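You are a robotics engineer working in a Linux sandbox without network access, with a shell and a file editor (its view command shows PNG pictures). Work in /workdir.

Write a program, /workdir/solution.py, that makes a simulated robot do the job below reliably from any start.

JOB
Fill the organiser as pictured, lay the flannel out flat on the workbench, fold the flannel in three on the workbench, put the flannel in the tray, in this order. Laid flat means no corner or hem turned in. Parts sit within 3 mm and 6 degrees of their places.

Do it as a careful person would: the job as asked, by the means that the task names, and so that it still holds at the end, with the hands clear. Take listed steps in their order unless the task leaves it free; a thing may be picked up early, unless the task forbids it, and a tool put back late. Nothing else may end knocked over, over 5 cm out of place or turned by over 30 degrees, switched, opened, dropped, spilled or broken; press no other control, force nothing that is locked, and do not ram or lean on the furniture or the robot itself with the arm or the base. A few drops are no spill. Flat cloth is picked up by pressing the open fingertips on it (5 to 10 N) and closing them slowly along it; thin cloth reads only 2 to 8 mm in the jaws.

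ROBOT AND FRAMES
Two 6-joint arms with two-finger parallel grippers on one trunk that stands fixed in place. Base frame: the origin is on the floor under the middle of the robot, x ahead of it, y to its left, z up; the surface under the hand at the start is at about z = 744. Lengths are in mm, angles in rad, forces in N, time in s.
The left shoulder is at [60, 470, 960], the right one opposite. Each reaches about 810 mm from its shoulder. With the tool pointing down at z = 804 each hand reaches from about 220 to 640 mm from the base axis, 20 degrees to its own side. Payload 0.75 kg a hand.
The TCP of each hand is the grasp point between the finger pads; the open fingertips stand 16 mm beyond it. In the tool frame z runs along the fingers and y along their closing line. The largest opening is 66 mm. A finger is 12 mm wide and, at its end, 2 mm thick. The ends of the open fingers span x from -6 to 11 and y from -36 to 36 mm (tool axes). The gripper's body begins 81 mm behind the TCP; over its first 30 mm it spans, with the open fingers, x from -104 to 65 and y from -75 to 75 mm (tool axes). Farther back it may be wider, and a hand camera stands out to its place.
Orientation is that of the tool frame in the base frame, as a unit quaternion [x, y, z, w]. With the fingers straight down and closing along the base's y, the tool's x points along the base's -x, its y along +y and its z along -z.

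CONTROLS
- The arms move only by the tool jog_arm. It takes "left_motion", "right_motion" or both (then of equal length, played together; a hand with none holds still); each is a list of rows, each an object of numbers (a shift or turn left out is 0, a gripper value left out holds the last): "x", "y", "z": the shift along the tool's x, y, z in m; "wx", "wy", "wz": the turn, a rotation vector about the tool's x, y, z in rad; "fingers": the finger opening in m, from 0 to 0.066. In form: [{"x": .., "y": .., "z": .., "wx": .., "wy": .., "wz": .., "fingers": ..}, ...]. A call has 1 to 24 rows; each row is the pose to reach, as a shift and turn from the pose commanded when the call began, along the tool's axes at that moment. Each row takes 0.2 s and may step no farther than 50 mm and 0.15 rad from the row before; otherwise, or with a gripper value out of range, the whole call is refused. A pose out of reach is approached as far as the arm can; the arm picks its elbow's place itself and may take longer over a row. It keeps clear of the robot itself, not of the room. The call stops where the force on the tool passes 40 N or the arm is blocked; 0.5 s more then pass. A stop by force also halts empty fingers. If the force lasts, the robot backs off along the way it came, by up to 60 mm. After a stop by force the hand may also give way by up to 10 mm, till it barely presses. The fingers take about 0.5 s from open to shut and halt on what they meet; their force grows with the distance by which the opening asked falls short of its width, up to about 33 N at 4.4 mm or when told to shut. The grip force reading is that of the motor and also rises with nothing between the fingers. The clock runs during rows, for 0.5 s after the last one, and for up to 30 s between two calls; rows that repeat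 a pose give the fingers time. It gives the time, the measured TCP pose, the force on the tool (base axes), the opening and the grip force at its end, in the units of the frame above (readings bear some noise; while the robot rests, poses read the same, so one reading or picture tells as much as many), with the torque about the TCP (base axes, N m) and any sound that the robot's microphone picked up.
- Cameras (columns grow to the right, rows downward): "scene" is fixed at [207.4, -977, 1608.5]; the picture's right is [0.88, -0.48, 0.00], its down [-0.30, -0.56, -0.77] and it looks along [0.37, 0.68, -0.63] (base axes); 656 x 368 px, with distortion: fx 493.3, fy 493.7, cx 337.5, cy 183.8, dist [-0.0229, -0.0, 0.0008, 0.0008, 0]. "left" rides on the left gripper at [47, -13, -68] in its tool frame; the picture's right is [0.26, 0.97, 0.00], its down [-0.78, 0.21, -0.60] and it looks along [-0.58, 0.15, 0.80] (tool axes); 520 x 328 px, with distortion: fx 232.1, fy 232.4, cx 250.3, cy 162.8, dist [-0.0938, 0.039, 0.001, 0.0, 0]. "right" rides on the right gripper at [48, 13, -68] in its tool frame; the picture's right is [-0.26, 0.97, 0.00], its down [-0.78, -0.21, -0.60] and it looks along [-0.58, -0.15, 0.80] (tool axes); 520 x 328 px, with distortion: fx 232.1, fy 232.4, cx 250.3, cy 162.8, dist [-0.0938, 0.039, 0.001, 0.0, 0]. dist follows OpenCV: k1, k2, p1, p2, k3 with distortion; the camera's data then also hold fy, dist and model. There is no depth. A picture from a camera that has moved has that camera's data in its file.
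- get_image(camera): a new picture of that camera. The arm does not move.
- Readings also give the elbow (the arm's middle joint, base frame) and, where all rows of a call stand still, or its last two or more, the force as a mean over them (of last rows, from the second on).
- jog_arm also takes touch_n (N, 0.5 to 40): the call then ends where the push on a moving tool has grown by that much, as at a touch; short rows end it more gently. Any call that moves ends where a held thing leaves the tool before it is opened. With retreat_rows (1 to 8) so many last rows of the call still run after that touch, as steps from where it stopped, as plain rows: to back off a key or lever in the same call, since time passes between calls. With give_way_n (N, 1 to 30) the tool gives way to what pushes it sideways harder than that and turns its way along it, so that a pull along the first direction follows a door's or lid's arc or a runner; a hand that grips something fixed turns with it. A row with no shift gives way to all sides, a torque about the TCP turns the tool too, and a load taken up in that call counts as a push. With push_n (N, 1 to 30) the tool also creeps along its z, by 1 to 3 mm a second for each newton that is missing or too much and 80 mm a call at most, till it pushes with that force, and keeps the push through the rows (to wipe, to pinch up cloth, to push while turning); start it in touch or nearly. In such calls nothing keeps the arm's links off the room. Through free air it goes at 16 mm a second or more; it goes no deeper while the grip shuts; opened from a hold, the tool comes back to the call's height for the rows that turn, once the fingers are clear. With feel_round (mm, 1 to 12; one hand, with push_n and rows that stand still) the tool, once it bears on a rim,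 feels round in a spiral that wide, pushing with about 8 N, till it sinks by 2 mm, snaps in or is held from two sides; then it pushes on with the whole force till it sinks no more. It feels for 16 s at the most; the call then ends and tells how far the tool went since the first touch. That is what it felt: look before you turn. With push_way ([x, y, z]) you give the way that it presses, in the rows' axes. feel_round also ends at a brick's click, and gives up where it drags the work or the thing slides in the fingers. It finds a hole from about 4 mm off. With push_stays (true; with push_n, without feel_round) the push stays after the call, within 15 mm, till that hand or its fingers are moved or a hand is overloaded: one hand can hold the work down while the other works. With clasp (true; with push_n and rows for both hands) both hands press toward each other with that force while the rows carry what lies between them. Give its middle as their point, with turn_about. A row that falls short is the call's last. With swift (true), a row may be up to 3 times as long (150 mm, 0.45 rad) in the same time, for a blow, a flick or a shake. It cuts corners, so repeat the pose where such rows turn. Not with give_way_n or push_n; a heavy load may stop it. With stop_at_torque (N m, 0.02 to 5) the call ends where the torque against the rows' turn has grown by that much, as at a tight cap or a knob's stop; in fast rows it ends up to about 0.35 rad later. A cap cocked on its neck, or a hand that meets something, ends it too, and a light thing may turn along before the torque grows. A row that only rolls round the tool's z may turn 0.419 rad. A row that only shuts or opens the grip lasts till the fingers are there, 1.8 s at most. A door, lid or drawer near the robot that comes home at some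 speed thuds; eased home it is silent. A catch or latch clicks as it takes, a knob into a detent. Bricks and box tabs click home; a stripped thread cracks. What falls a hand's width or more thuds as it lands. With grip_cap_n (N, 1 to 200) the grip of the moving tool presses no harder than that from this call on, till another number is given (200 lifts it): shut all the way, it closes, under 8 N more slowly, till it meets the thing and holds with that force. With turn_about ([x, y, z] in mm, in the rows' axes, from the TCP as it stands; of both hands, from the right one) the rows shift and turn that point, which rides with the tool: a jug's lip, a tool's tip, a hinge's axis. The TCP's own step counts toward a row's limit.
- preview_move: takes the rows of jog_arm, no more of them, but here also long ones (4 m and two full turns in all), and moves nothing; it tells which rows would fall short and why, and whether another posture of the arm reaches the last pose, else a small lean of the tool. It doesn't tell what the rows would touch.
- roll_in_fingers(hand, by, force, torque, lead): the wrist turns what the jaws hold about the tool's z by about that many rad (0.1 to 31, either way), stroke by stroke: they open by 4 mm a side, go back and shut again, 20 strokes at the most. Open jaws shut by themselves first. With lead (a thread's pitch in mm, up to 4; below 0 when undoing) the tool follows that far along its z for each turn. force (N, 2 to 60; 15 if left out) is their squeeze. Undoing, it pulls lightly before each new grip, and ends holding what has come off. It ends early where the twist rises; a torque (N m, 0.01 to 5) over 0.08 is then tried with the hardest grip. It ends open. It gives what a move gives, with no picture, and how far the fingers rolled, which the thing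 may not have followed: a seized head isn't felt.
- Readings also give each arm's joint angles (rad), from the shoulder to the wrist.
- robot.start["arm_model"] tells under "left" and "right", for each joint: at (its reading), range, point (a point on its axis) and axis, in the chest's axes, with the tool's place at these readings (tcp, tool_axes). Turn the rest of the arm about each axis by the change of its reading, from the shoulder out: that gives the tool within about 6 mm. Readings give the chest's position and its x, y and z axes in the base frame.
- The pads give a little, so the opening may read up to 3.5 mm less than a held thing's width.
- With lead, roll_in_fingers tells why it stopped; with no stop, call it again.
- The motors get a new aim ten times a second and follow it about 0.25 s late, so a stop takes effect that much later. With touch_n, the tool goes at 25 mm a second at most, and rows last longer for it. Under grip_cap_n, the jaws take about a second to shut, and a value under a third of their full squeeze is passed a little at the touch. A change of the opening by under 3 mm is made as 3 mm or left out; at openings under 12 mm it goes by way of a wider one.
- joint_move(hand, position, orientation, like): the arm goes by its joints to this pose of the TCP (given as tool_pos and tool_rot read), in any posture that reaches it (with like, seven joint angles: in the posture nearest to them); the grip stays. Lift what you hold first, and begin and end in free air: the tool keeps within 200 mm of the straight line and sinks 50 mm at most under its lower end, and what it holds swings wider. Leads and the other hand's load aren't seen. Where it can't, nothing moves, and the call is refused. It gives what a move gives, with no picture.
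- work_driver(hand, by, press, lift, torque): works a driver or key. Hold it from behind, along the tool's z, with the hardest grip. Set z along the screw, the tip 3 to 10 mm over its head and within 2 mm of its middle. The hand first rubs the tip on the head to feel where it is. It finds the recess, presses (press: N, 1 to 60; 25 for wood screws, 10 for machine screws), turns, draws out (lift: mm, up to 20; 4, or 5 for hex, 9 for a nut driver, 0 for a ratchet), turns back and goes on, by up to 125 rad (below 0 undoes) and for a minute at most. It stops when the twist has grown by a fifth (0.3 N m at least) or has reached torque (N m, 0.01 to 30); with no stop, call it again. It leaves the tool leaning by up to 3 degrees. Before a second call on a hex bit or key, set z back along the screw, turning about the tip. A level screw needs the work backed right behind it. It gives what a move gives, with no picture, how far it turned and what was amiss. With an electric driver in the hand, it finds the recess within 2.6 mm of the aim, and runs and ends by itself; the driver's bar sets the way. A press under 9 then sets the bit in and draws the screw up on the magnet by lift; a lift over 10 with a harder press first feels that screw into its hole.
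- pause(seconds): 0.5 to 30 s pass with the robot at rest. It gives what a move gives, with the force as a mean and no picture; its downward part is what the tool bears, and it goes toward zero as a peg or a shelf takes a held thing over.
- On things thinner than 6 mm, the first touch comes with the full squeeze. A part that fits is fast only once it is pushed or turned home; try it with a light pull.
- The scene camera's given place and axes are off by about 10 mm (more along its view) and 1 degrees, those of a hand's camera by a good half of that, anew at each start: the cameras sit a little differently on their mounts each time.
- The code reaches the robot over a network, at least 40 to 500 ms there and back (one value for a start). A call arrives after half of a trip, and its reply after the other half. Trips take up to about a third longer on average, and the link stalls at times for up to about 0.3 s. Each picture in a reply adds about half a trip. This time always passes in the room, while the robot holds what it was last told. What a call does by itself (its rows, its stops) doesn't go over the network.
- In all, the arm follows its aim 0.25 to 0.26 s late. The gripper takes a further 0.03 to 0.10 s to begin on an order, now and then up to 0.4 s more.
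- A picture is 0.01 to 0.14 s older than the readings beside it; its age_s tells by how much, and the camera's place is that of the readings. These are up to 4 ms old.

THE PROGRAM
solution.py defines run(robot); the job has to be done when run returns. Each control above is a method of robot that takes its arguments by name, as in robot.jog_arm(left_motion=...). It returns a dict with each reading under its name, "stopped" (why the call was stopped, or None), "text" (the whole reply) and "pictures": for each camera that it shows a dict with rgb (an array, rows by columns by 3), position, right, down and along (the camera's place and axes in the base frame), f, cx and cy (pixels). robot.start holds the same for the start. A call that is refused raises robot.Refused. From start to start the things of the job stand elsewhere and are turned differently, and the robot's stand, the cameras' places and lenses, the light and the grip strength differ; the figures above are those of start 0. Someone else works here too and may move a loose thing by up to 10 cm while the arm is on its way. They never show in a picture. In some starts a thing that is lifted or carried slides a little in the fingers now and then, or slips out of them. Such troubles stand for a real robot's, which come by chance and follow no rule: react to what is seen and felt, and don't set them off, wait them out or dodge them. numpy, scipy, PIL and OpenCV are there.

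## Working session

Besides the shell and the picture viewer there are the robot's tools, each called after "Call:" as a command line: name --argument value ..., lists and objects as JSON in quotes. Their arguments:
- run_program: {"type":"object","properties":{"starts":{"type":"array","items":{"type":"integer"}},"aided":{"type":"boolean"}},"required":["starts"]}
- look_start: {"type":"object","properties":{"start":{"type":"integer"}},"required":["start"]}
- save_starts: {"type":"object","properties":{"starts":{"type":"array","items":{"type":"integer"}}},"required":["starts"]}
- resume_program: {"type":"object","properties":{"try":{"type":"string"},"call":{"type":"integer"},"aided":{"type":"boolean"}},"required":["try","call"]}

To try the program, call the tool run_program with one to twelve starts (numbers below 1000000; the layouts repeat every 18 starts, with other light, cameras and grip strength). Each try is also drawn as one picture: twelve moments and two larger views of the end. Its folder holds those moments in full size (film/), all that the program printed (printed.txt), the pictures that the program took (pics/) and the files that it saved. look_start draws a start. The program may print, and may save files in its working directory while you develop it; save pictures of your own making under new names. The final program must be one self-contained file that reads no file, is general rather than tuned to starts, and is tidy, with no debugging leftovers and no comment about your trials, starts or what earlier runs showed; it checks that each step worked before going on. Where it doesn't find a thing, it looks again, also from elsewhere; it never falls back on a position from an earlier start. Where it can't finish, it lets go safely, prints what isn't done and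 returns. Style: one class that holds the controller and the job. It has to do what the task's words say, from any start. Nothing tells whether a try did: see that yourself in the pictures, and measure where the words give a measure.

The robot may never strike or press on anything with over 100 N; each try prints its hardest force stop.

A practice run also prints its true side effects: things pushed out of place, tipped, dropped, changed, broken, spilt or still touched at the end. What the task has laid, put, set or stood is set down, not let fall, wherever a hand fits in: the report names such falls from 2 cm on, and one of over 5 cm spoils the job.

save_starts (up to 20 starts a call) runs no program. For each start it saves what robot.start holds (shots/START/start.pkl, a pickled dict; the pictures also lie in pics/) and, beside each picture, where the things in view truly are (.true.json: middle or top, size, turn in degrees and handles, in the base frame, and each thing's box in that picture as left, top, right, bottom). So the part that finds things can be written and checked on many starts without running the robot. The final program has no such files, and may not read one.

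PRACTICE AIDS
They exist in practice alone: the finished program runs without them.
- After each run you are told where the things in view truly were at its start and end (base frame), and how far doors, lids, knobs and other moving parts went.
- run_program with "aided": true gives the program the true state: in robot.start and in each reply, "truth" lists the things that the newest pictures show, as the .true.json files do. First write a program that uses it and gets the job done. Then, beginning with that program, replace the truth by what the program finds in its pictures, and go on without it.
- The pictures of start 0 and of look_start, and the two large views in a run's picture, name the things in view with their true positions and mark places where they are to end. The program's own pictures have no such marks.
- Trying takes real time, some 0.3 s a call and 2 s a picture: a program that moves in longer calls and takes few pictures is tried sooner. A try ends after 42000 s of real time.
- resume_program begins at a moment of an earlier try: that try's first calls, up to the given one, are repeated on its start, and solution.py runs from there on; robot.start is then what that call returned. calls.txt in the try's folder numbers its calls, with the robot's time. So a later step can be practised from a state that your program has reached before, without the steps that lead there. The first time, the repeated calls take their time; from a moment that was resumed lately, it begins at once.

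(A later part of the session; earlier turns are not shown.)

```bash
cd /workdir && cat src/60_fill* src/90_run*
```

```text
    # ------------------------------------------------------------------ filling the organiser

    # The height on each part at which the fingertips hold it, and their squeeze.
    GRIPS = {"cleanser": (40, 22), "toner": (38, 22), "serum": (29, 22), "clay pot": (26, 22), "cup": (27, 11),
             "eye balm": (24, 22)}
    GAP = 5.0
    HOVER = 42.0

    def middle(self, name):
        return self.apply(self.parts[name], (0, 0, self.size(name)[0] / 2))

    def seat(self, name):
        """The pose of a part that sits in its hole with the label to the front."""
        return self.landmark("organiser") @ self.frame((*self.HOLES[name][:2], -self.HOLE_DEPTH))

    @staticmethod
    def tilt(pose):
        return np.degrees(np.arccos(np.clip(pose[2, 2], -1, 1)))

    def gape(self, name):
        """The opening at which the fingers pass a part."""
        return min(2 * (self.size(name)[1] + self.GAP), self.WIDE)

    def circle(self, target, distance, yaws, pitch):
        """Pictures of a point from several sides, beginning with the side nearest to the wrist's turn."""
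        now = self.wrap(self.bearing(-self.tool("left")[:, 0]) + 45) - 45
        yaws = yaws if abs(yaws[0] - now) < abs(yaws[-1] - now) else yaws[::-1]
        return [view for view in [self.visit("left", target, distance, yaw, pitch) for yaw in yaws] if view]

    def find_parts(self):
        """Look over the board, and then farther afield, till every part's place is known."""
        views = []
        for spot in [(-85, 30), (-60, 130), (-70, -170), (110, 100), (110, -170), (0, -400)]:
            missing = [name for name in self.HOLES if name not in self.parts]
            if not missing:
                break
            target = self.apply(self.landmark("board"), (*spot, 20))
            views = views[-2:] + self.circle(target, 360, (70, -10, -90, -160), 8)
            for name in missing:
                pose, share = self.seek(views, name, target, 280)
                if share > 0.45:
                    self.parts[name] = pose

    def review_parts(self, views):
        """Forget the loose parts that the pictures show to be gone from their places."""
        for name in set(self.parts) - set(self.seated):
            shown = [view for view in views if self.sample(
                self.uncovered(view, self.in_front(view, name, self.parts[name])),
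                self.project(view, self.middle(name)[None]))[0] > 0.99]
            if shown and max(self.match([view], name, self.parts[name][None])[0] for view in shown) < -0.15:
                del self.parts[name]

    def inspect(self, name):
        """Measure a part's pose and its label's direction from close by."""
        for attempt in range(5):
            self.find_parts()
            if name not in self.parts:
                break
            target = self.middle(name)
            views = self.circle(target, 190, np.array([75, -40, -150]) + 15 * (attempt % 3), -8)
            if len(views) < 3:
                views += self.circle(target, 200, (20, -100), 5)
            pose, share = self.seek(views, name, target, 120)
            self.parts[name] = pose
            if share < 0.45:
                del self.parts[name]
            self.review_parts(views)
            if name in self.parts and norm(self.middle(name) - target) < 30 and (
                    attempt > 1 or len(self.parts) == len(self.HOLES)):
                if self.tilt(pose) < 4:
                    pose = self.frame(pose[:3, 3], self.turn("Z", self.bearing(pose[:, 0])))
                    pose = self.refine(views, name, pose, (3, 3, 3, 0, 0, 0.1), (3, 2))[0]
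                self.parts[name] = self.read_label(views, name, pose)[0] if name in self.LABELS else pose
                return
        raise self.Trouble(f"the {name} was not found")

    def hold(self, name, spin, lean=0.0):
        """The pose of the gripping tool in a part's frame."""
        height = self.GRIPS[name][0] - 5 * (abs(lean) > 25)
        return self.frame((0, 0, height), self.downward(spin, lean)) @ self.frame([0, 0, 4 * (abs(lean) > 25)] - self.TIP)

    def room(self, name, tool, lift=70):
        """The least clearance of the open hand on its way down to a part; below zero if the arm cannot go there."""
        poses = [tool @ self.frame((0, 0, -back)) for back in (0, 25, 60)]
        if not all(self.reaches("left", pose) for pose in poses + [self.raised(tool, lift)]):
            return -100
        return min(self.clearance(pose, self.gape(name), [name]) for pose in poses[:2])

    def seat_lean(self, name):
        """How far the hand has to lean to bring a part over its hole without stretching the arm."""
        over = self.raised(self.seat(name), 100)
        return next((lean for lean in (0, -10) if self.joints("left", over @ self.hold(name, 0, lean))[2] > 0.52), -20)

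    def part_points(self, name):
        return np.concatenate([self.around(colour, np.arange(0, 360, 15), *np.array(rings).T[..., None])[0].reshape(-1, 3)
                               for colour, rings in self.SHAPES[name].items()])

    def holds(self, name):
        """Whether the fingers have stopped at a part's width."""
        return self.held == name and abs(self.arms["left"].opening - 2 * self.size(name)[1] + 3) < 7

    def see_grasp(self, name):
        """Measure the held part's pose in the tool frame, as it may have slid or swung. Gives the picture."""
        view, tool = self.look("left"), self.tool("left")
        pivot, fits = tool @ self.frame(self.TIP), []
        for slide, swing in itertools.product((0, 6, -6, 12), (0, 13, -13)):
            guess = pivot @ self.frame((0, 0, slide), self.turn("Y", swing)) @ self.frame(-self.TIP) @ self.grasp
            fits.append(self.refine([view], name, guess, (4, 0.6, 5, 0.015, 0.15, 0.03), (7, 5, 3, 2, 2), pivot))
            if fits[0][1] > 0.7:
                break
        pose, share = max(fits, key=lambda fit: fit[1] + (0.05 + 0.04 * (fit[1] > 0.58)) * (fit is fits[0]))
        self.say('held', len(fits), round(share, 2), self.untwist(inv(self.grasp) @ inv(tool) @ pose) * [1, 1, 1, 57, 57, 57], self.arms["left"].opening)
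        if share > 0.4:
            self.grasp = inv(tool) @ pose
        return view

    def squeezed(self, name, grasp):
        """A part's pose in the tool frame once the fingers have centred it and turned it flat against them."""
        closing = grasp[1, :3] * [1, 1, 0]
        facing = grasp[:3, :3] @ self.unit(np.round(closing) if self.SQUARE in self.SHAPES[name] else closing)
        centre = self.apply(grasp, (0, 0, self.GRIPS[name][0]))
        return self.twist(np.r_[centre * [1, 0, 1], np.cross(facing, [0, 1, 0])]) @ self.frame(-centre) @ grasp

    def pick(self, name, hold):
        """Take a last look at a part and grip it. Tells whether it is held."""
        reach = self.size(name)[0] - self.GRIPS[name][0] + 28 if self.tilt(self.parts[name]) < 45 else 55
        above = self.parts[name] @ hold @ self.frame((0, 0, -reach))
        rise = max(self.bench + self.HEADROOM + 17 - above[2, 3], 0)
        if self.move("left", self.raised(above, rise), above, opening=self.gape(name)):
            return False
        view = self.look("left")
        pose, share = self.refine([view], name, self.parts[name], (3, 3, 0, 0, 0, 0.03), (6, 4, 2, 2))
        self.say('last look', round(share, 2), (pose - self.parts[name])[:3, 3])
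        if share < 0.35:
            return False
        self.settle({"left": pose @ hold @ self.frame((0, 0, -reach))}, 2.0, tries=2)
        if self.move("left", pose @ hold, speed=70):
            return False
        self.settle({"left": pose @ hold}, 1.0, tries=4)
        if norm((self.tool("left") - pose @ hold)[:3, 3]) > 6:
            return False
        self.grip({"left": 0}, 3, grip_cap_n=self.GRIPS[name][1])
        self.held, self.grasp = name, self.squeezed(name, inv(self.tool("left")) @ pose)
        return self.holds(name)

    def carry(self, name, goal):
        """Carry the held part to a pose, as low as what stands in the way allows. Tells whether it got there."""
        first, last = self.tool("left"), goal @ inv(self.grasp)
        points = np.r_[self.hand_points(self.arms["left"].opening), self.apply(self.grasp, self.part_points(name))]
        for height in max(first[2, 3], last[2, 3]) + np.arange(0, 150, 8):
            ends = [self.raised(pose, height - pose[2, 3]) for pose in (first, last)]
            if all(self.distances(self.apply(pose, points), [name]).min() > 13
                   for pose in self.line("left", *ends, np.linspace(0, 1, 30))):
                break
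        self.say('carry', round(height - first[2, 3]))
        for pose, speed in zip(ends + [last], (90, 150, 80)):
            stopped = self.move("left", pose, speed=speed)
            self.parts[name] = self.tool("left") @ self.grasp
            if stopped or not self.holds(name):
                return False
        return True

    def let_go(self, name):
        """Open the fingers round a part and lift the hand clear."""
        self.grip({"left": max(self.gape(name), self.arms["left"].opening)}, 3)
        self.held = self.grasp = None
        tool = self.tool("left")
        back = tool @ self.frame((0, 0, -45))
        self.move("left", back, self.raised(back, max(self.bench + self.HEADROOM + 25 - back[2, 3], 0)), speed=90)

    def free_spots(self, name):
        """A few spots on the board, each with the space that a part would have round it there."""
        spots = self.grid(self.landmark("board") @ self.frame((-70, 0, 0)), (70, 88), 11).reshape(-1, 3)
        space = np.min([self.distances(spots + [0, 0, z], [name, "bench", "board"]) for z in (12, 40)], axis=0)
        space = np.minimum(space, (norm((spots - self.arms["left"].shoulder[:3, 3])[:, :2], axis=1) - 190) / 2)
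        for _ in range(4):
            spot = spots[space.argmax()]
            yield spot, space.max() - self.size(name)[1]
            space[norm(spots - spot, axis=1) < 30] = -1

    def reposition(self, name):
        """Set a part on a free spot, upright and facing front as far as one grip can turn it."""
        pose, square = self.parts[name], self.SQUARE in self.SHAPES[name]
        quarters = int((self.tilt(pose) + 50) / 90)
        leans = np.arange(34, 60, 6) + 90 * (quarters - 1) if quarters else (0, 12, 24)
        spins = [spin for spin in range(0, 360, 10) if not square or abs(self.wrap(spin, 90)) <= 10 * quarters]
        holds = [self.hold(name, spin, lean) for lean in sorted({*leans, *np.negative(leans)}, key=abs) for spin in spins]
        holds = [(min(self.room(name, pose @ hold), 7) - 5 * abs((pose @ hold)[2, 1]), hold) for hold in holds]
        holds = list(itertools.islice(((room, hold) for room, hold in sorted(holds, key=lambda item: -item[0])
                                       if room > -self.GAP / 2 and self.allows("left", pose @ hold)), 8))
        plans = []
        for (spot, space), spin, (here, hold) in itertools.product(self.free_spots(name), range(-160, 200, 20), holds):
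            goal = self.frame(spot, self.turn("ZY", spin, 90 * (quarters == 2)))
            goal = self.raised(goal, spot[2] - self.apply(goal, self.part_points(name))[:, 2].min())
            there = self.room(name, goal @ hold)
            if min(there, space) > 0:
                plans.append((min(here, there / 2, space / 3) + min(there, space, 40) / 100 - abs(spin) / 500, goal, hold))
        for _, goal, hold in sorted(plans, key=lambda plan: -plan[0])[:40]:
            if self.allows("left", goal @ hold):
                self.say('stand', name, round(_, 1), self.apply(inv(self.landmark("board")), goal[:3, 3]), hold[:3, 2] * 10)
                if self.pick(name, hold):
                    self.set_down(name, goal)
                self.let_go(name)
                return
        raise self.Trouble(f"the {name} is where the hand cannot take it")

    def set_down(self, name, goal):
        """Carry the held part to a pose on a level surface and lower it gently."""
        if self.carry(name, self.raised(goal, 18)):
            self.see_grasp(name)
            tool = goal @ inv(self.grasp)
            self.move("left", self.raised(tool, 5), speed=40)
            self.move("left", self.pressing("left", tool, 3), speed=15, free=False)
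            self.parts[name] = goal

    def put_back(self, name):
        """Stand a part on a free spot of the board, if the hand still holds it."""
        if self.holds(name):
            spot, _ = next(self.free_spots(name))
            self.set_down(name, self.frame(spot, self.turn("Z", self.bearing(self.parts[name][:, 0]))))

    def plan_hold(self, name):
        """A grip with room both where the part stands and in its hole, or None."""
        square = self.SQUARE in self.SHAPES[name]
        holds = {spin: self.hold(name, spin, self.seat_lean(name)) for spin in range(-180, 180, 90 if square else 10)}
        symmetry = 180 if square else 360 if name in self.LABELS else 10
        here, there = ({spin: self.room(name, pose @ hold, lift) for spin, hold in holds.items()}
                       for pose, lift in [(self.parts[name], 70), (self.seat(name), 100)])
        plans = [(min(here[first], there[last], 8) - (abs(first + 20) + abs(last + 20)) / 75, first, last)
                 for first in holds for last in holds
                 if (first - last) % symmetry == 0 and min(here[first], there[last] + self.GAP) > 2]
        for _, first, last in sorted(plans, reverse=True)[:20]:
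            if self.allows("left", self.parts[name] @ holds[first]):
                self.say('plan', first, last, round(here[first], 1), round(there[last], 1))
                self.parts[name] = self.parts[name] @ self.frame(rotation=self.turn("Z", first - last))
                return holds[last] if there[last] > min(max(there.values()) - 2, 2) else None
        return None

    def see_hole(self, view, name):
        """Correct the organiser's place by the rims that show round the held part. Tells whether any did."""
        covers = [(other, place, colour) for other, place in self.parts.items() for colour in self.SHAPES[other]]
        clear, seen = self.uncovered(view, covers), False
        empty = [other for other in self.HOLES if other not in self.seated]
        for names, reaches, spread in [(empty, (9, 5, 3, 2), (5, 5, 0, 0, 0, 0.02 * (len(empty) > 2))),
                                       ([name], (3, 2), (1, 1, 0, 0, 0, 0))]:
            camera, _, count, share = self.fit_edges(view, view.grey, clear, inv(self.landmark("organiser")) @ view.camera,
                                                     self.hole_edges(names, 3), reaches, spread)
            self.say('hole', count, round(share, 2), (view.camera @ inv(camera))[:2, 3] - self.places["organiser"][:2])
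            if count > 15 and share > 0.65:
                self.places["organiser"], seen = self.place_of(view.camera @ inv(camera)), True
        return seen

    def insert(self, name):
        """Line the held part up with its hole by sight and lower it in. Tells whether it went in."""
        def over(height, nudge=(0, 0)):
            return self.frame((*nudge, self.HOLE_DEPTH + height)) @ self.seat(name)

        def lower(heights, nudge=(0, 0)):
            self.follow({"left": [over(height, nudge) @ inv(self.grasp) for height in heights]}, free=False)
            self.parts[name] = self.tool("left") @ self.grasp
            self.say('in', (self.parts[name] - over(0))[:3, 3])
            return (over(0) - self.parts[name])[2, 3]

        if not self.carry(name, over(self.HOVER)):
            return False
        for nudge in [(0, 0), (0, 0), (1, 0), (-1, 0), (0, 1), (0, -1)]:
            self.settle({"left": over(self.HOVER) @ inv(self.grasp)}, 2.5, self.grasp[:3, 3], 2)
            view = self.see_grasp(name)
            self.parts[name] = self.tool("left") @ self.grasp
            if not (self.holds(name) and self.see_hole(view, name)
                    and self.room(name, over(-self.HOLE_DEPTH) @ inv(self.grasp)) > -self.GAP):
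                return False
            self.move("left", over(4, nudge) @ inv(self.grasp), speed=35)
            self.settle({"left": over(3, nudge) @ inv(self.grasp)}, 0.8, self.grasp[:3, 3], 5)
            self.say('at', (self.tool("left") @ self.grasp - over(0))[:3, 3])
            if any(lower(heights, nudge) > 3 for heights in [(1, -1, -3, -4.5), (-5.5,), (-6,), (-6.5,)]):
                lower(np.linspace(-8, -self.HOLE_DEPTH - 2, 5))
                self.seated.append(name)
                self.see_grasp(name)
                self.seated.remove(name)
                if (lower([-self.HOLE_DEPTH - 2.5]) > 0.7 * self.HOLE_DEPTH
                        and norm((self.parts[name] - over(0))[:2, 3]) < 4.5):
                    return True
            self.move("left", over(self.HOVER) @ inv(self.grasp), speed=40)
        return False

    def check_seat(self, name):
        """Look at a part in its hole. Gives by how much its label has yet to turn, or None if it is not seated."""
        seat, front = self.seat(name), self.places["organiser"][2]
        self.seated = list({*self.seated, name})
        target = self.apply(seat, (0, 0, self.size(name)[0] / 2))
        views = self.circle(target, 190, (front + 22, front - 22), -22)
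        pose, share = self.refine(views, name, seat, (3, 3, 3, 0.03, 0.03, 0.05))
        cocked = [self.refine(views, name, seat @ self.frame((0, 0, 14), self.turn("ZYZ", way, 12, -way)) @ self.frame((0, 0, -11)),
                              (3, 3, 3, 0.1, 0.1, 0.05)) for way in range(0, 360, 60) if share < 0.62]
        self.say('seat', name, round(share, 2), (pose - seat)[:3, 3], round(self.tilt(pose), 1), len(views))
        if (share < 0.45 or norm((pose - seat)[:3, 3]) > 5 or self.tilt(pose) > 6
                or any(self.tilt(rival) > 8 and fit > share + 0.07 for rival, fit in cocked)):
            self.seated.remove(name)
            return None
        self.parts[name] = self.frame(pose[:3, 3], seat[:3, :3])
        if name not in self.LABELS:
            return 0.0
        labelled, doubt = self.read_label(views, name, pose)
        if doubt > 8:
            labelled, doubt = self.read_label(views + self.circle(target, 190, (80, -90, -160), -15), name, pose)
        angle = self.wrap(front - self.bearing(labelled[:, 0]), 180 if self.SQUARE in self.SHAPES[name] else 360)
        self.say('label', round(angle, 1), doubt, 'true', self.true_spin(name))
        return angle if doubt < max(abs(angle), 8) else 0.0

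    def turn_in_hole(self, name, angle):
        """Turn a seated round part by the angle, or as far as its neighbours leave room for."""
        seat, lean, spins = self.seat(name), self.seat_lean(name), np.arange(-200, 150, 5)
        rooms = np.array([self.room(name, seat @ self.hold(name, spin, lean)) for spin in spins])
        plans = [(min(rooms[np.abs(spins - first - turn / 2) <= abs(turn) / 2 + 2.5].min(), 3) + abs(turn) / 60
                  - abs(first + turn / 2 + 20) / 1000, first, turn)
                 for turn in angle * np.array([1, 0.5, 0.34, 0.25]) for first in spins if -200 <= first + turn < 145]
        _, first, turn = max(plans)
        self.say('turn', first, turn, _)
        if self.pick(name, self.hold(name, first, lean)):
            start = self.raised(self.tool("left") @ self.grasp, 1)
            self.follow({"left": [start @ self.frame(rotation=self.turn("Z", step)) @ inv(self.grasp)
                                  for step in np.linspace(0, turn, int(abs(turn) / 5) + 3)]}, free=False)
        self.let_go(name)

    def face_front(self, name):
        """Turn a part in its hole till the label is to the front. Tells whether it sits there like that."""
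        for turns in range(7):
            angle = self.check_seat(name)
            if angle is None or abs(angle) < 3.2 + turns / 3:
                return angle is not None
            self.turn_in_hole(name, angle)
        raise self.Trouble(f"the {name} would not turn in its hole")

    def place(self, name):
        """Bring one part into its hole, beginning anew whenever a step has not worked."""
        for _ in range(8):
            self.inspect(name)
            self.say('inspected', name, self.middle(name), round(self.tilt(self.parts[name])))
            hold = self.plan_hold(name) if self.tilt(self.parts[name]) < 40 else None
            if hold is None:
                self.reposition(name)
                continue
            taken = self.pick(name, hold)
            if taken and not self.insert(name):
                self.put_back(name)
            self.let_go(name)
            if taken and self.face_front(name):
                return
            self.find_again("left", "organiser")
        raise self.Trouble(f"the {name} would not go into its hole")

    # ------------------------------------------------------------------ the job

    STEPS = ("fill the organiser", "lay the flannel out flat", "fold it in three", "put it in the tray")

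    def fill(self):
        """Seat the parts in the leaflet's order. One that gives trouble is tried again after the others."""
        postponed = []
        for name in self.HOLES:
            try:
                self.place(name)
            except self.Trouble as e:
                self.say('POSTPONED', e)
                postponed.append(name)
        for name in postponed:
            self.place(name)
        self.park("left")
        self.grip({"left": self.WIDE})

    def put_away_flannel(self):
        """Spread, fold and stow the flannel; it is spread anew if a later step leaves it untidy."""
        for _ in range(3):
            self.done = 1
            self.spread()
            self.done = 2
            self.mark('flat')
            if self.fold(-1) and self.fold(1):
                self.done = 3
                if self.stow():
                    return
        raise self.Trouble("the flannel would not stay neatly folded")

    def let_go_safely(self):
        """Set down whatever the hands hold and take them clear."""
        if self.held:
            self.put_back(self.held)
            self.let_go(self.held)
        shut = [hand for hand, arm in self.arms.items() if arm.opening < 15]
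        if shut:
            drops = {hand: max(self.clearance(self.tool(hand)) - 18, 0) for hand in shut}
            self.travel({hand: [self.raised(self.tool(hand), -min(drops.values()))] for hand in shut}, 70, free=False)
            self.release(*shut)
        self.park(*self.HANDS)

    def run(self):
        try:
            views = self.survey()
            self.mark('surveyed')
            self.fill()
            self.done = 1
            self.mark('filled')
            self.find_front(views + self.see_cloth(self.apply(self.landmark("board"), (40, -290, 0))).views)
            self.plan_lane()
            self.say('lane', self.place_of(self.lane), 'front', self.place_of(self.front))
            self.mark('lane')
            self.put_away_flannel()
            print("The job is done.")
        except (self.Trouble, self.robot.Refused) as trouble:
            print(f"Not done: {'; '.join(self.STEPS[self.done:])} ({trouble}).")
            self.let_go_safely()
```

```bash
cd /workdir && cat src/70_seecloth* src/85_tray*
```

```text
    # ------------------------------------------------------------------ seeing the flannel

    LENGTH, WIDTH, THICKNESS = 390.0, 245.0, 3.0
    FOLDED_ONCE, FOLDED = 268.0, 136.0
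    CELL = 2.0

    def on_bench(self, x, y, yaw=0.0):
        return self.frame((x, y, self.bench), self.turn("Z", yaw))

    def map_cloth(self, views):
        """The flannel from above, with the pose and size of a rectangle round it; None if too little of it shows."""
        points = self.grid(self.frame((480, 0, self.bench + self.THICKNESS)), (400, 660), self.CELL)
        painted = self.paint(views, "flannel", points)
        mask = cv2.morphologyEx((painted > 0).astype(np.uint8), cv2.MORPH_CLOSE, np.ones((3, 3), np.uint8))
        contour = max(cv2.findContours(mask, cv2.RETR_EXTERNAL, cv2.CHAIN_APPROX_NONE)[0], key=cv2.contourArea, default=None)
        if contour is None or cv2.contourArea(contour) < 1000:
            return None
        mask = cv2.drawContours(np.zeros_like(mask), [contour], 0, 1, -1)
        outline = points[contour[:, 0, 1], contour[:, 0, 0]]
        centre, size, angle = cv2.minAreaRect(outline[:, :2].astype(np.float32))
        boxes = [(self.wrap(angle + 90 * quarter, 180), np.roll(size, quarter)) for quarter in (0, 1)]
        yaw, size = min(boxes, key=lambda box: abs(box[1][1] - self.WIDTH) + 0.6 * abs(box[0]))
        return SimpleNamespace(
            views=views, points=points[mask > 0], outline=outline, pose=self.on_bench(*centre, yaw), size=size,
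            depths=cv2.distanceTransform(mask, cv2.DIST_L2, 5)[mask > 0] * self.CELL,
            unseen=points[(cv2.dilate(mask, np.ones((9, 9), np.uint8)) > 0) & (painted == 0)],
            share=mask.sum() * self.CELL ** 2 / (self.LENGTH * self.WIDTH))

    def roughness(self, cloth, points):
        """How much the shading changes at points of the flannel; it is small where one layer lies flat."""
        total, count = 0.0, 1e-3
        for view in cloth.views:
            shade = np.log(cv2.GaussianBlur(view.grey, (0, 0), 1.0) + 10)
            pixels = self.project(view, points[:, None] + [(3, 0, 0), (-3, 0, 0), (0, 3, 0), (0, -3, 0)])
            clear = self.sample(cv2.erode(view.clear, np.ones((7, 7))), pixels).min(1)
            total, count = total + clear * np.ptp(self.sample(shade, pixels), axis=1), count + clear
        return 100 * total / count

    def cloth_corners(self, cloth):
        """The outline's sharp corners in turn, each with its place, the two ways its edges go and its roughness."""
        outline, corners = cloth.outline, []
        arms = [self.unit(np.roll(outline, shift, 0) - outline) for shift in (14, -14)]
        sharpness = np.where(np.cross(*arms)[:, 2] < 0, (arms[0] * arms[1]).sum(1), -1)
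        while sharpness.max() > -0.5:
            at = sharpness.argmax()
            sharpness[(at + np.arange(-14, 15)) % len(outline)] = -1
            edges = [outline[(at + way * np.arange(4, 20)) % len(outline)] for way in (-1, 1)]
            ways = [self.unit(edge[8:].mean(0) - edge[:8].mean(0)) for edge in edges]
            shares = np.linalg.lstsq(np.c_[ways[0], -ways[1]], edges[1].mean(0) - edges[0].mean(0), rcond=None)[0]
            place = outline[at] + (edges[0].mean(0) + shares[0] * ways[0] - outline[at]).clip(-5, 5)
            close = (norm(cloth.points - place, axis=1) < 70) & (cloth.depths > 9)
            rough = np.percentile(np.r_[self.roughness(cloth, cloth.points[close]), 99], 85)
            corners.append(SimpleNamespace(at=at, place=place, ways=ways, rough=rough))
        return sorted(corners, key=lambda corner: corner.at)

    def see_cloth(self, near, hand="left"):
        """Look round a point, and if need be all over the bench, till the flannel's whole outline has been seen."""
        elsewhere = [self.on_bench(x, y)[:3, 3] for y in (100, -100, -300, 300) for x in (350, 600)]
        views, cloth = [], None
        for count in range(10):
            spot = near if count < 2 else cloth.unseen[len(cloth.unseen) // 2] if cloth else elsewhere.pop(0)
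            views += filter(None, [self.visit(hand, spot, 380, self.SIDE[hand] * (-90, -10, 50)[count % 3], 20)])
            cloth = self.map_cloth(views) if count and views else None
            if cloth and len(cloth.unseen) < 12 * count:
                break
        self.park(hand)
        if cloth is None:
            raise self.Trouble("the flannel was not found")
        self.cloth = cloth
        self.note_cloth()
        return cloth

    def drift(self, view, point):
        """How far a close picture shows the flannel round a point to be from where it was mapped; None if it is gone."""
        points, play = self.grid(self.frame(point), 62, 1), 18
        before, now = (cv2.morphologyEx(self.paint(views, "flannel", points), cv2.MORPH_CLOSE, np.ones((21, 21)))
                       for views in (self.cloth.views, [view]))
        now = now[play:-play, play:-play]
        scores = cv2.matchTemplate(np.sign(before - 1e-3), now, cv2.TM_CCORR)
        shifts = -self.grid(self.frame(), play, 1).reshape(-1, 3)
        scores = scores.ravel() / (np.abs(now).sum() + 1) - norm(shifts, axis=1) / 400
        self.say('drift', shifts[scores.argmax()], round(scores.max(), 2))
        return shifts[scores.argmax()] if scores.max() > 0.75 else None

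    def end_corners(self, cloth, end):
        """Where the edges of a flat or folded flannel meet at its far (1) or near (-1) end, by hand."""
        pose, size, corners = cloth.pose, cloth.size, {}
        for hand, side in self.SIDE.items():
            x, y, _ = (self.apply(inv(pose), cloth.outline) * [end, side, 1]).T
            on_end = (x > 0) & (np.abs(size[1] / 2 - y - 50) < 20)
            on_side = (y > 0) & (np.abs(size[0] / 2 - x - 40) < 20)
            reach = [np.median(np.r_[values, whole / 2]) + 1 for values, whole in zip((x[on_end], y[on_side]), size)]
            corners[hand] = self.apply(pose, (end * reach[0], side * reach[1], 0))
        return corners

    def dent(self, cloth):
        """How far the flannel falls short, at the most, of the straight edges between its four corners."""
        far, near = (self.end_corners(cloth, end) for end in (1, -1))
        corners = np.array([far["left"], far["right"], near["right"], near["left"]])
        edges = np.linspace(corners, np.roll(corners, 1, 0), 20).reshape(-1, 3)
        return max(norm((cloth.points - point)[:, :2], axis=1).min() for point in edges)

    def is_oblong(self, cloth, length, within, dent):
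        """Whether the flannel shows as a rectangle of its full width and this length."""
        far, near = (self.end_corners(cloth, end) for end in (1, -1))
        misfits = [norm(far[hand] - near[hand]) - length for hand in self.HANDS]
        misfits += [norm(hem["left"] - hem["right"]) - self.WIDTH for hem in (far, near)]
        self.say('oblong', np.round(misfits), round(self.dent(cloth)))
        return np.abs(misfits).max() < within and self.dent(cloth) < dent

    def find_hems(self, cloth):
        """The short sides that lie free, the flattest first: their corners by hand, and whether far (1) or near (-1)."""
        corners, hems = self.cloth_corners(cloth), []
        for right, left in zip(corners, corners[1:] + corners[:1]):
            pose = self.hem_pose({"left": left.place, "right": right.place})
            x, y, _ = self.apply(inv(pose), cloth.points).T
            band = (np.abs(y) < 100) & (np.abs(x + 28) < 18)
            if (abs(norm(left.place - right.place) - self.WIDTH + 10) < 25 and x[np.abs(y) < 100].max(initial=0) < 20
                    and band.sum() * self.CELL ** 2 > 0.85 * 200 * 36):
                rough = np.percentile(self.roughness(cloth, cloth.points[(x > -60) & (cloth.depths > 9)]), 92)
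                end = 1 if pose[0, 0] > 0 else -1
                hems.append((rough, dict(zip(self.HANDS[::end], (left.place, right.place))), end))
        self.say('hems', [round(float(h[0] * h[2]), 1) for h in hems])
        return [(hem, end) for rough, hem, end in sorted(hems, key=lambda item: item[0]) if rough < 6]

    def hem_pose(self, hem):
        """The pose of the middle of a hem, with y toward its left corner."""
        return self.on_bench(*(hem["left"] + hem["right"])[:2] / 2, self.wrap(self.bearing(hem["left"] - hem["right"]) - 90))

    def margins(self, points, overhang=0):
        """How far points on the bench lie from its front edge and from what stands on it."""
        flat = points.reshape(-1, 3) * [1, 1, 0] + [0, 0, self.bench]
        margins = [self.apply(inv(self.front), flat)[:, 0] + overhang]
        for name in self.places:
            margins.append(self.outside(*(np.abs(self.apply(inv(self.landmark(name)), flat))[:, :2] - self.LANDMARKS[name][:2]).T))
        return np.min(margins, axis=0).reshape(points.shape[:-1])

    def find_front(self, views):
        """Find the front edge of the bench, from more pictures if these do not show it."""
        for y in (200, 0, None):
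            edge = self.find_border([view for view in views if view.camera[0, 3] > 320], "bench", self.on_bench(230, 50), 600)
            if edge is not None:
                self.front = edge @ self.frame((4, 0, 0))
                return
            if y is not None:
                views = views + self.circle(self.on_bench(300, y)[:3, 3], 400, (-150, -90), 10)
                self.park("left")
        raise self.Trouble("the edge of the workbench was not found")

    def see_lane(self):
        """Look at the flannel again, and plan the lane anew if the pictures show bare bench where the tray was."""
        cloth = self.see_cloth(self.lane[:3, 3])
        if np.mean(self.paint(cloth.views, "bench", self.grid(self.landmark("tray"), (140, 95), 5)) > 0) > 0.05:
            self.say('TRAY MOVED')
            self.find_again("right", "tray")
            self.park("right")
            self.plan_lane()
        return cloth

    def plan_lane(self):
        """Choose where the flannel is to lie flat: with room all round, and its far corners near to both arms."""
        best, step = -np.inf, 4
        for yaw in range(-20, 21, 2):
            pose = self.on_bench(450, 50, yaw)
            points = self.grid(pose, 400, step)
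            shape = np.ones([round(size / step) + 1 for size in (self.LENGTH, self.WIDTH)], np.uint8)
            room = cv2.erode(self.margins(points).astype(np.float32), shape, borderValue=-999)
            reach = np.max([norm(points + pose[:3, :3] @ (self.LENGTH / 2, side * self.SPAN / 2, 0)
                                 - self.arms[hand].shoulder[:3, 3], axis=-1) for hand, side in self.SIDE.items()], axis=0)
            beside = self.margins(points + pose[:3, :3] @ (-100, -self.WIDTH / 2, 0))
            scores = 8 * np.minimum(room, 14) + 2 * np.minimum(room, 28) + 1.5 * np.minimum(beside, 42) - reach
            if scores.max() > best:
                best, self.lane = scores.max(), self.frame(points.reshape(-1, 3)[scores.argmax()], pose[:3, :3])

    # ------------------------------------------------------------------ the flannel into the tray

    SCOOP = 36.0

    def scooping(self, end, flip, opening):
        """The tool pose that has one fingertip on the folded flannel and the other on the bench beyond its end."""
        roll = np.degrees(np.arcsin(3 * self.THICKNESS / max(opening, 28)))
        return self.dangling(end, flip, -self.SCOOP, 3 * self.THICKNESS, roll) @ self.frame((0, -flip * opening / 2, 0))

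    def dangling(self, frame, flip, ahead, height, roll=0.0):
        """The tool pose that holds an end of the folded flannel square across a frame's x axis."""
        return frame @ self.frame((ahead, 0, height), self.downward(90 * flip, 0, roll * flip)) @ self.frame(-self.TIP)

    def dangle_along(self, hand, frame, flip, stops):
        """Such poses for a list of stops, each rolled as the reach needs; None if one is out of reach."""
        poses = []
        for ahead, height, roll in stops:
            options = (self.dangling(frame, flip, ahead, height, roll + more) for more in sorted(range(-48, 49, 4), key=abs))
            poses.append(next((pose for pose in options if self.reaches(hand, pose) and self.joints(hand, pose)[2] > 0.5), None))
        return None if any(pose is None for pose in poses) else poses

    def into_tray(self, hand, flip, heading):
        """Poses that trail the hanging flannel out along the tray, the way that is nearest to a heading; or None."""
        x, y, yaw = self.places["tray"]
        frame = self.on_bench(x, y, heading + self.wrap(yaw - heading, 180))
        return self.dangle_along(hand, frame, flip, [(-112, 258, 0), (-112, 218, 0), (-10, 125, 0), (109, 16, 15)])

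    def plan_stowing(self, shift):
        """The hand, end and way into the tray that need the least turn and lean, were the flannel shifted; or None."""
        far, near = (self.end_corners(self.cloth, way) for way in (1, -1))
        plans = []
        for hand, (corner, side), flip, heading in itertools.product(self.HANDS, self.SIDE.items(), (1, -1), (0, 180)):
            end = self.on_bench(*((far[corner] + near[corner]) / 2 + shift)[:2], self.bearing(side * self.cloth.pose[:, 1]))
            grip = self.scooping(end, flip, 50)
            if self.reaches(hand, grip) and self.clearance(grip, 50, ["bench"]) > 0:
                lift = self.dangle_along(hand, end, flip, [(-26, 60, 15), (-30, 160, 0), (-40, 258, 0)])
                lay = self.into_tray(hand, flip, heading)
                if lift and lay:
                    turn = self.joints(hand, lay[0])[5] - self.joints(hand, lift[-1])[5]
                    plans.append((abs(turn) / 10 + sum(pose[2, 2] for pose in lift + lay), hand, end, flip, heading, lift))
        return min(plans, key=lambda plan: plan[0])[1:] if plans else None

    def scoop(self, hand, end, flip):
        """Pin all layers with one fingertip and push their edge up against it with the other. Tells whether they are held."""
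        if not self.press({hand: self.scooping(end, flip, 50)}, 50, 8):
            return False
        for _ in range(4):
            openings = np.r_[np.arange(self.arms[hand].opening - 4, 8, -4), 4, 0, 0]
            poses = [self.arms[hand].drift @ self.scooping(end, flip, max(opening, 8)) for opening in openings]
            if not self.follow({hand: [self.pressing(hand, pose, 8) for pose in poses]}, {hand: openings}, free=False):
                break
        self.st('scooped')
        return self.arms[hand].opening > 4

    def in_tray(self, cloth):
        """Whether the flannel's outline lies within the tray's rim."""
        excess = np.abs(self.apply(inv(self.landmark("tray")), cloth.outline))[:, :2] - self.LANDMARKS["tray"][:2]
        self.say('in tray', excess.max(0))
        return excess.max() < 0

    def carry_over(self, hand, end, flip, heading, lift):
        """Hang the folded flannel up by one end and lay it along the tray."""
        self.say('stow', hand, self.place_of(end), flip, heading)
        lay = self.into_tray(hand, flip, heading)
        if self.scoop(hand, end, flip) and self.lead_cloth([{hand: pose} for pose in lift + lay[:1]]):
            self.relocate([self.look(hand)], "tray")
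            self.lead_cloth([{hand: pose} for pose in self.into_tray(hand, flip, heading) or lay], turning_back=0)
        self.release(hand, opening=40)

    def bring_to_tray(self):
        """Carry the folded flannel to the tray, or first slide it to where a hand can take one of its ends."""
        plan, pose = self.plan_stowing(np.zeros(3)), self.cloth.pose
        if plan:
            self.carry_over(*plan)
        else:
            self.pull_to(pose, self.FOLDED, self.least_shift(self.cloth.outline, self.plan_stowing) @ pose)

    def stow(self):
        """Put the folded flannel in the tray. Tells whether it lies there, still folded."""
        for _ in range(6):
            tray, pose = self.landmark("tray"), self.cloth.pose
            if norm((tray - pose)[:2, 3]) < 90:
                self.pull_to(pose, self.FOLDED, self.frame((tray - pose)[:3, 3] * [1, 1, 0]) @ pose)
            else:
                self.find_again("right", "tray")
                self.bring_to_tray()
            cloth = self.see_cloth((self.landmark("tray") + pose)[:3, 3] / 2, "right")
            if not self.is_oblong(cloth, self.FOLDED + 6, 34, 28):
                return False
            if self.in_tray(cloth):
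                return True
        return False
```

```bash
cd /workdir && cat src/80_cloth*; cat e16.py; cat sub.py
```

```text
    # ------------------------------------------------------------------ handling the flannel

    # With a corner pinched in each hand: the distance between the fingertips, and how far they are from the hem.
    SPAN, BITE = 192.0, 22.0
    SHORTEST_REACH, EASY_REACH = 208.0, 650.0
    # How much length the flannel's sag takes up when it is dragged by a raised hem.
    SLACK = 29.0

    def tip_pose(self, point, yaw, pitch=0.0):
        """The tool pose that has the fingertips at a point."""
        return self.frame(point, self.downward(yaw, pitch)) @ self.frame(-self.TIP)

    def touch_pose(self, hand, point, yaw, ignore=()):
        """A free tool pose with both fingertips on the cloth round a point, pitched as little as will do; or None."""
        point = np.r_[point[:2], self.bench + self.THICKNESS]
        options = itertools.product(range(-39, 40, 3), range(-18, 19, 6)) if self.stretch(hand, point) < 730 else []
        for pitch, astray in sorted(options, key=lambda option: abs(option[0]) + 3 * abs(option[1])):
            pose = self.tip_pose(point, yaw + astray, pitch)
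            if (self.reaches(hand, pose) and self.joints(hand, self.raised(pose, 40))[2] > 0.5
                    and self.clears_deck(hand, self.frame((-12, 0, -25)) @ pose)
                    and self.clearance(pose, 50, ["bench", *ignore]) > 2):
                return pose
        return None

    def stretch(self, hand, point):
        return norm((point - self.arms[hand].shoulder[:3, 3])[:2])

    def leaning(self, hand, point, rotation):
        """The tool pose with the fingertips at a point, leant as far as the arm's reach or the deck's edge needs."""
        def leant(axis, angle):
            return self.frame(point, Rotation.from_rotvec(axis * angle).as_matrix() @ rotation) @ self.frame(-self.TIP)

        outward, leans = self.unit(np.cross(point - self.arms[hand].shoulder[:3, 3], [0, 0, 1])), np.arange(0, 1.2, 0.035)
        for lean in leans:
            q = self.joints(hand, leant(outward, lean))
            if q[2] > 0.8 - 0.4 * lean and q[1] < self.arms[hand].limits[1, 1]:
                break
        poses = [leant(outward, lean)] + [leant(np.array([0, 1, 0]), angle) for angle in leans[:18]]
        return next((pose for pose in poses if self.clears_deck(hand, self.frame((-8, 0, -8)) @ pose)), poses[-1])

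    def press(self, poses, opening, force):
        """Take a last look at the cloth and press the open fingertips on it. Tells whether it was still there."""
        self.travel({hand: [self.raised(pose, height) for height in (150, 80)] for hand, pose in poses.items()},
                    180, dict.fromkeys(poses, opening), grip_cap_n=200)
        for hand, pose in poses.items():
            shift = self.drift(self.look(hand), self.apply(pose, self.TIP))
            if shift is None:
                return False
            self.arms[hand].drift = self.frame(shift)
        poses = {hand: self.arms[hand].drift @ pose for hand, pose in poses.items()}
        self.travel({hand: [self.raised(pose, 20)] for hand, pose in poses.items()}, 80, free=False)
        for _ in range(2):
            self.travel({hand: [self.pressing(hand, pose, force)] for hand, pose in poses.items()}, 40, free=False)
            self.say('pressed', *[round((self.tool(hand) - pose)[2, 3], 1) for hand, pose in poses.items()])
            for hand, pose in poses.items():
                rise = np.clip((self.tool(hand) - pose)[2, 3], -6, 8)
                poses[hand], self.arms[hand].drift = self.raised(pose, rise), self.raised(self.arms[hand].drift, rise)
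        return True

    def pinch(self, poses, opening=50.0, force=7.0):
        """Press the open fingertips on the cloth and close them slowly. Tells whether every hand holds cloth."""
        if not self.press(poses, opening, force):
            return False
        aims = {hand: self.arms[hand].aim for hand in poses}
        for rows in (10, 3, 2, 1):
            fingers = {hand: np.linspace(self.arms[hand].opening, 0, rows + 1)[1:] for hand in poses}
            if not self.send({hand: [aim] * rows for hand, aim in aims.items()}, fingers):
                break
        self.st('pinched')
        return self.holding_cloth(poses)

    def holding_cloth(self, hands):
        return all(self.arms[hand].opening > 0.8 for hand in hands)

    def lead_cloth(self, stops, speed=70, turning_back=1):
        """Move the hands that hold cloth through a list of poses by hand. Tells whether all have kept hold of it.

        If one loses it within the first few stops they go back; later on the other one lays it down by going on.
        """
        start = {hand: self.raised(self.tool(hand), 8) for hand in stops[0]}
        for count, poses in enumerate(stops):
            for _ in range(3):
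                if not self.travel({hand: [pose] for hand, pose in poses.items()}, speed, free=False):
                    break
            self.st('led')
            if count < turning_back and not self.holding_cloth(poses):
                self.travel({hand: [stop[hand] for stop in stops[:count][::-1] + [start]] for hand in poses}, speed, free=False)
                return False
        return self.holding_cloth(start)

    def slide(self, point, change):
        """Press open fingers on a point of the flannel and slide it along the bench by a change of pose."""
        turn, shift, plans = np.clip(self.bearing(change[:, 0]), -60, 60), self.apply(change, point) - point, []
        for hand, yaw in itertools.product(self.HANDS, range(-90, 91, 15)):
            poses = [self.touch_pose(hand, point + shift * share, yaw + turn * share, ["tray", "board"])
                     for share in np.linspace(0, 1, 5)]
            if all(pose is not None for pose in poses):
                room = min(self.clearance(pose, ignore=["bench"]) for pose in poses)
                plans.append((min(room, 15) - 100 * max(pose[2, 2] for pose in poses) - abs(yaw) / 30, hand, poses))
        if not plans:
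            raise self.Trouble("the flannel is out of reach")
        _, hand, poses = max(plans, key=lambda plan: plan[0])
        self.say('slide', hand, point, self.apply(change, point) - point, round(turn))
        if self.press({hand: poses[0]}, self.WIDE, 5):
            goal = self.apply(self.tool(hand), self.TIP) + shift
            poses = [self.pressing(hand, self.arms[hand].drift @ pose, 5) for pose in poses]
            self.move(hand, *poses, speed=50, free=False)
            lag = (goal - self.apply(self.tool(hand), self.TIP)).clip(-10, 10) * [1, 1, 0]
            self.say('lag', lag[:2])
            self.move(hand, self.frame(lag) @ poses[-1], speed=50, free=False)
            self.move(hand, self.raised(self.tool(hand), 60), speed=80, free=False)
        self.park(hand)

    def pull_to(self, pose, length, goal):
        """Slide the flat or folded flannel from a pose to a goal by its leading part, so that it does not buckle."""
        way = self.apply(inv(pose), goal[:3, 3])
        inner = np.array([length / 2 - 65, self.WIDTH / 2 - 65, 1])
        self.slide(self.apply(pose, way / np.abs(way / inner).max(initial=1e-6)), goal @ inv(pose))

    def corner_poses(self, hem, end):
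        """Tool poses for pinching up the corners of a far (1) or near (-1) hem across; None if there is no room."""
        frame, poses = self.hem_pose(hem), {}
        for hand, side in self.SIDE.items():
            point = hem[hand] - 9 * (end * frame[:3, 0] + side * frame[:3, 1])
            overhang = 11 - self.apply(inv(self.front), point)[0]
            pose = self.touch_pose(hand, point + max(overhang, 0) * self.front[:3, 0],
                                   self.bearing(frame[:, 0]) - side * (90 - 45 * end))
            if pose is None or overhang > 10:
                return None
            poses[hand] = pose
        return poses if abs(self.bearing(frame[:, 0])) < 35 else None

    def least_shift(self, points, works):
        """The least shift that keeps points on free bench and passes a test, if possible with some play all round."""
        step, cells = 6, sorted(itertools.product(range(-22, 23), repeat=2), key=norm)

        @functools.cache
        def passes(x, y):
            return bool(works(np.array([x, y, 0.0]) * step))

        for play, margin, overhang in [(1, 2, 0), (1, -2, 28), (0, -8, 32)]:
            for x, y in cells:
                if (self.margins(points[::4] + [x * step, y * step, 0], overhang).min() > margin and passes(x, y)
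                        and all(passes(x + way, y) and passes(x, y + way) for way in (-play, play))):
                    return self.frame((x * step, y * step, 0))
        raise self.Trouble("there is no room to take hold of the flannel")

    def into_reach(self, change, hem, end, points):
        """The change of the flannel's pose, close to a given one, after which both corners of a hem can be pinched."""
        def works(shift):
            return self.corner_poses({hand: self.apply(change, corner) + shift for hand, corner in hem.items()}, end)

        return self.least_shift(self.apply(change, points), works) @ change

    def along_hem(self, frame, ahead, height, yaw=45.0, pitch=0.0, span=SPAN):
        """Poses for both hands that hold a hem's corners ahead of a frame on the bench."""
        return {hand: self.leaning(hand, self.apply(self.arms[hand].drift @ frame, (ahead, side * span / 2, height)),
                                   self.downward(self.bearing(frame[:, 0]) - side * yaw, pitch))
                for hand, side in self.SIDE.items()}

    def release(self, *hands, opening=54):
        """Open the fingers just above the bench and take the hands away."""
        self.grip(dict.fromkeys(hands, opening), 6)
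        self.travel({hand: [self.raised(self.tool(hand), 50) @ self.frame((0, 0, -30))] for hand in hands}, 80)
        self.grip(dict.fromkeys(hands, self.WIDE))
        self.park(*hands)

    def lay_out(self, hem, end):
        """Hang the flannel up by its pinched far (1) or near (-1) hem and trail it out along the lane."""
        for short in range(0, 120, 4):
            far = self.lane @ self.frame((self.LENGTH / 2 - self.BITE - short, 0, 0))
            if all(self.reaches(hand, pose) and self.clearance(pose, 40) > 3 for hand, pose in self.along_hem(far, 0, 15).items()):
                break
        stops = [self.along_hem(self.hem_pose(hem), -end * ahead, height, 90 - 45 * end) for ahead, height in [(25, 50), (70, 220)]]
        if end < 0:
            stops.append(self.along_hem(self.hem_pose(hem), 90, 330, 90, -24))
        stops += [self.along_hem(far, max(ahead, self.SHORTEST_REACH + 20 - far[0, 3]), height)
                  for ahead, height in [(-390, 420), (-350, 340), (-160, 165), (0, 15)]]
        self.lead_cloth(stops, 110)

    def hang_up(self, hems):
        """Lay the flannel out by a free hem, or first slide it to where both hands can take that hem."""
        for hem, end in hems[:1 + (self.cloth.share > 0.9)]:
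            poses = self.corner_poses(hem, end)
            if poses:
                if self.pinch(poses):
                    self.lay_out(hem, end)
                self.release(*self.HANDS)
                return
        hem, end = hems[0]
        pose = self.hem_pose(hem)
        depths = np.abs(self.apply(inv(pose), self.cloth.outline)[:, 0])
        ahead = np.clip(depths.max() - self.LENGTH / 2 - 10, 20, 100) if end > 0 else 20 - self.LENGTH / 2
        change = self.into_reach(self.lane @ self.frame((ahead, 0, 0)) @ inv(pose), hem, end, self.cloth.outline[depths < 120])
        self.slide(self.apply(pose, (-end * depths.max() / 2, -20, 0)), change)

    def spread(self):
        """Lay the flannel out flat in the lane."""
        for _ in range(7):
            cloth = self.cloth
            pose = self.hem_pose(self.end_corners(cloth, 1)) @ self.frame((-self.LENGTH / 2 - 3, 0, 0))
            astray = norm(self.untwist(inv(self.lane) @ pose) * [1, 1, 0, 0, 0, 200]) > 10
            margin = self.margins(cloth.outline).min()
            self.say('margin', round(margin), astray)
            if self.is_oblong(cloth, self.LENGTH + 3, 14, 11) and (margin > -3 or not astray):
                return
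            if cloth.share > 0.75 and margin < 3 and astray:
                self.pull_to(pose, self.LENGTH, self.lane)
            else:
                hems = self.find_hems(cloth)
                if not hems:
                    raise self.Trouble("no hem")
                self.hang_up(hems)
            self.see_lane()
            self.mark(f'spread{_}')
        raise self.Trouble("the flannel would not lie flat")

    def fold_over(self, hem, end, distance, height):
        """Take the pinched far (1) or near (-1) hem over in an arc and lay it down so far along the flannel.

        By the near hem, the flannel is first drawn in, so that its far corners come within easy reach.
        """
        frame = self.hem_pose(hem)

        def stop(ahead, above, share, span=self.SPAN):
            return self.along_hem(frame, -end * ahead, above, 90 + 90 * end * (share - 0.5),
                                  -24 * np.sqrt(4 * share * (1 - share)), span)

        stops = [stop(35, 35, 0), stop(0.33 * distance, 80, 0.3)]
        if end < 0:
            beyond = max(itertools.starmap(self.stretch, self.end_corners(self.cloth, 1).items())) - self.EASY_REACH
            back = min(1.5 * beyond - 50, frame[0, 3] - self.SHORTEST_REACH, 48 + self.apply(inv(self.front), frame[:3, 3])[0])
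            back = np.clip(back, 0, 60)
            stops = [stop(self.BITE, 40, 0), stop(-back, 110, 0)]
            frame = frame @ self.frame((-back - self.BITE - self.SLACK, 0, 0))
        stops += [stop(0.5 * distance, 95, 0.5), stop(0.7 * distance, 75, 0.8), stop(distance - 28, height, 1)]
        if self.lead_cloth(stops, turning_back=2 if end < 0 else 4):
            sweep = [stop(distance - 28 + 7 * step, height, 1, self.SPAN + 8 * step) for step in range(1, 9)]
            self.follow({hand: [poses[hand] for poses in sweep] for hand in self.HANDS},
                        dict.fromkeys(self.HANDS, np.minimum(np.arange(1, 9) * 12, 36)), free=False)

    def fold(self, end):
        """Fold in the near (-1) third, or the far (1) one over it. Tells whether the outline is then as it should be."""
        before, after = (self.LENGTH, self.FOLDED_ONCE) if end < 0 else (self.FOLDED_ONCE, self.FOLDED)
        for _ in range(4):
            pose = self.cloth.pose
            hem, other = (self.end_corners(self.cloth, way) for way in (end, -end))
            length = norm((self.hem_pose(hem) - self.hem_pose(other))[:3, 3])
            poses = self.corner_poses(hem, end)
            if poses is None:
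                turn = self.place_of(inv(pose) @ self.lane)[2]
                change = pose @ self.frame(rotation=self.turn("Z", turn - np.clip(turn, -4, 4))) @ inv(pose)
                self.pull_to(pose, length, self.into_reach(change, hem, end, self.cloth.outline) @ pose)
            else:
                if self.pinch(poses):
                    self.fold_over(hem, end, length if end > 0 else length - 141, 21 if end > 0 else 14)
                self.release(*self.HANDS)
            if not self.is_oblong(self.see_lane(), before, 22, 16):
                break
        self.mark('fold1' if end < 0 else 'fold2')
        return self.is_oblong(self.cloth, after, 22, 16)

def main(j):
    if STATE:
        j.held=None
        j.see_cloth(j.lane[:3,3])
        if FROM<2: return j.put_away_flannel()
        if FROM<3: j.say('fold2',j.fold(1))
        j.say('stowed',j.stow())
    else: j.run()
    j.robot.get_image(camera='scene'); j.move('left', j.vantage('left', j.landmark('organiser')[:3,3], 260, 0, 20)); j.robot.get_image(camera='left')
    T=j.truth()
    if T:
        o=T['facial organiser']; F=j.frame((*o['centre'][:2],o['foot_top_z'][1]),j.turn('Z',o['yaw']+90))
        j.say('FINAL',*[f"{norm(j.apply(inv(F),T[TN[n]]['centre'])[:2]-j.HOLES[n][:2]):.0f}/{j.true_spin(n)*(n!='cup'):.0f}/{T[TN[n]]['tilt']}/{T[TN[n]]['foot_top_z'][0]-F[2,3]+16:.0f}".replace('-0','0') for n in j.HOLES])
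        t=T['tray']; j.say('INTRAY',j.apply(inv(j.frame((*t['centre'][:2],0),j.turn('Z',t['yaw']+90))),T['flannel']['own_corners'])[:,:2].round().astype(int).tolist())
"""sub(file, name, text): replace a method (or append it); rep(file, old, new)"""
import re,glob
def path(f): return glob.glob(f'src/{f}*.py')[0]
def sub(f,name,text):
    p=path(f); s=open(p).read(); m=re.search(r'(    @\w+\n)?    def %s\(.*?(?=\n\n    (?:def |@|# |[A-Z_]+ =)|\Z)'%name,s,re.S); text=text.strip('\n')
    if m: s=(s[:m.start()]+text+s[m.end():]) if text else s[:m.start()].rstrip('\n')+s[m.end():]
    else: s=s.rstrip('\n')+'\n\n'+text
    open(p,'w').write(s.rstrip('\n')+'\n')
def rep(f,old,new):
    p=path(f); s=open(p).read(); assert s.count(old)>=1,(f,old); open(p,'w').write(s.replace(old,new))
def cut(f,a,b,new):
    p=path(f); s=open(p).read(); i=s.index(a); k=s.index(b,i); open(p,'w').write(s[:i]+new+s[k:])
```

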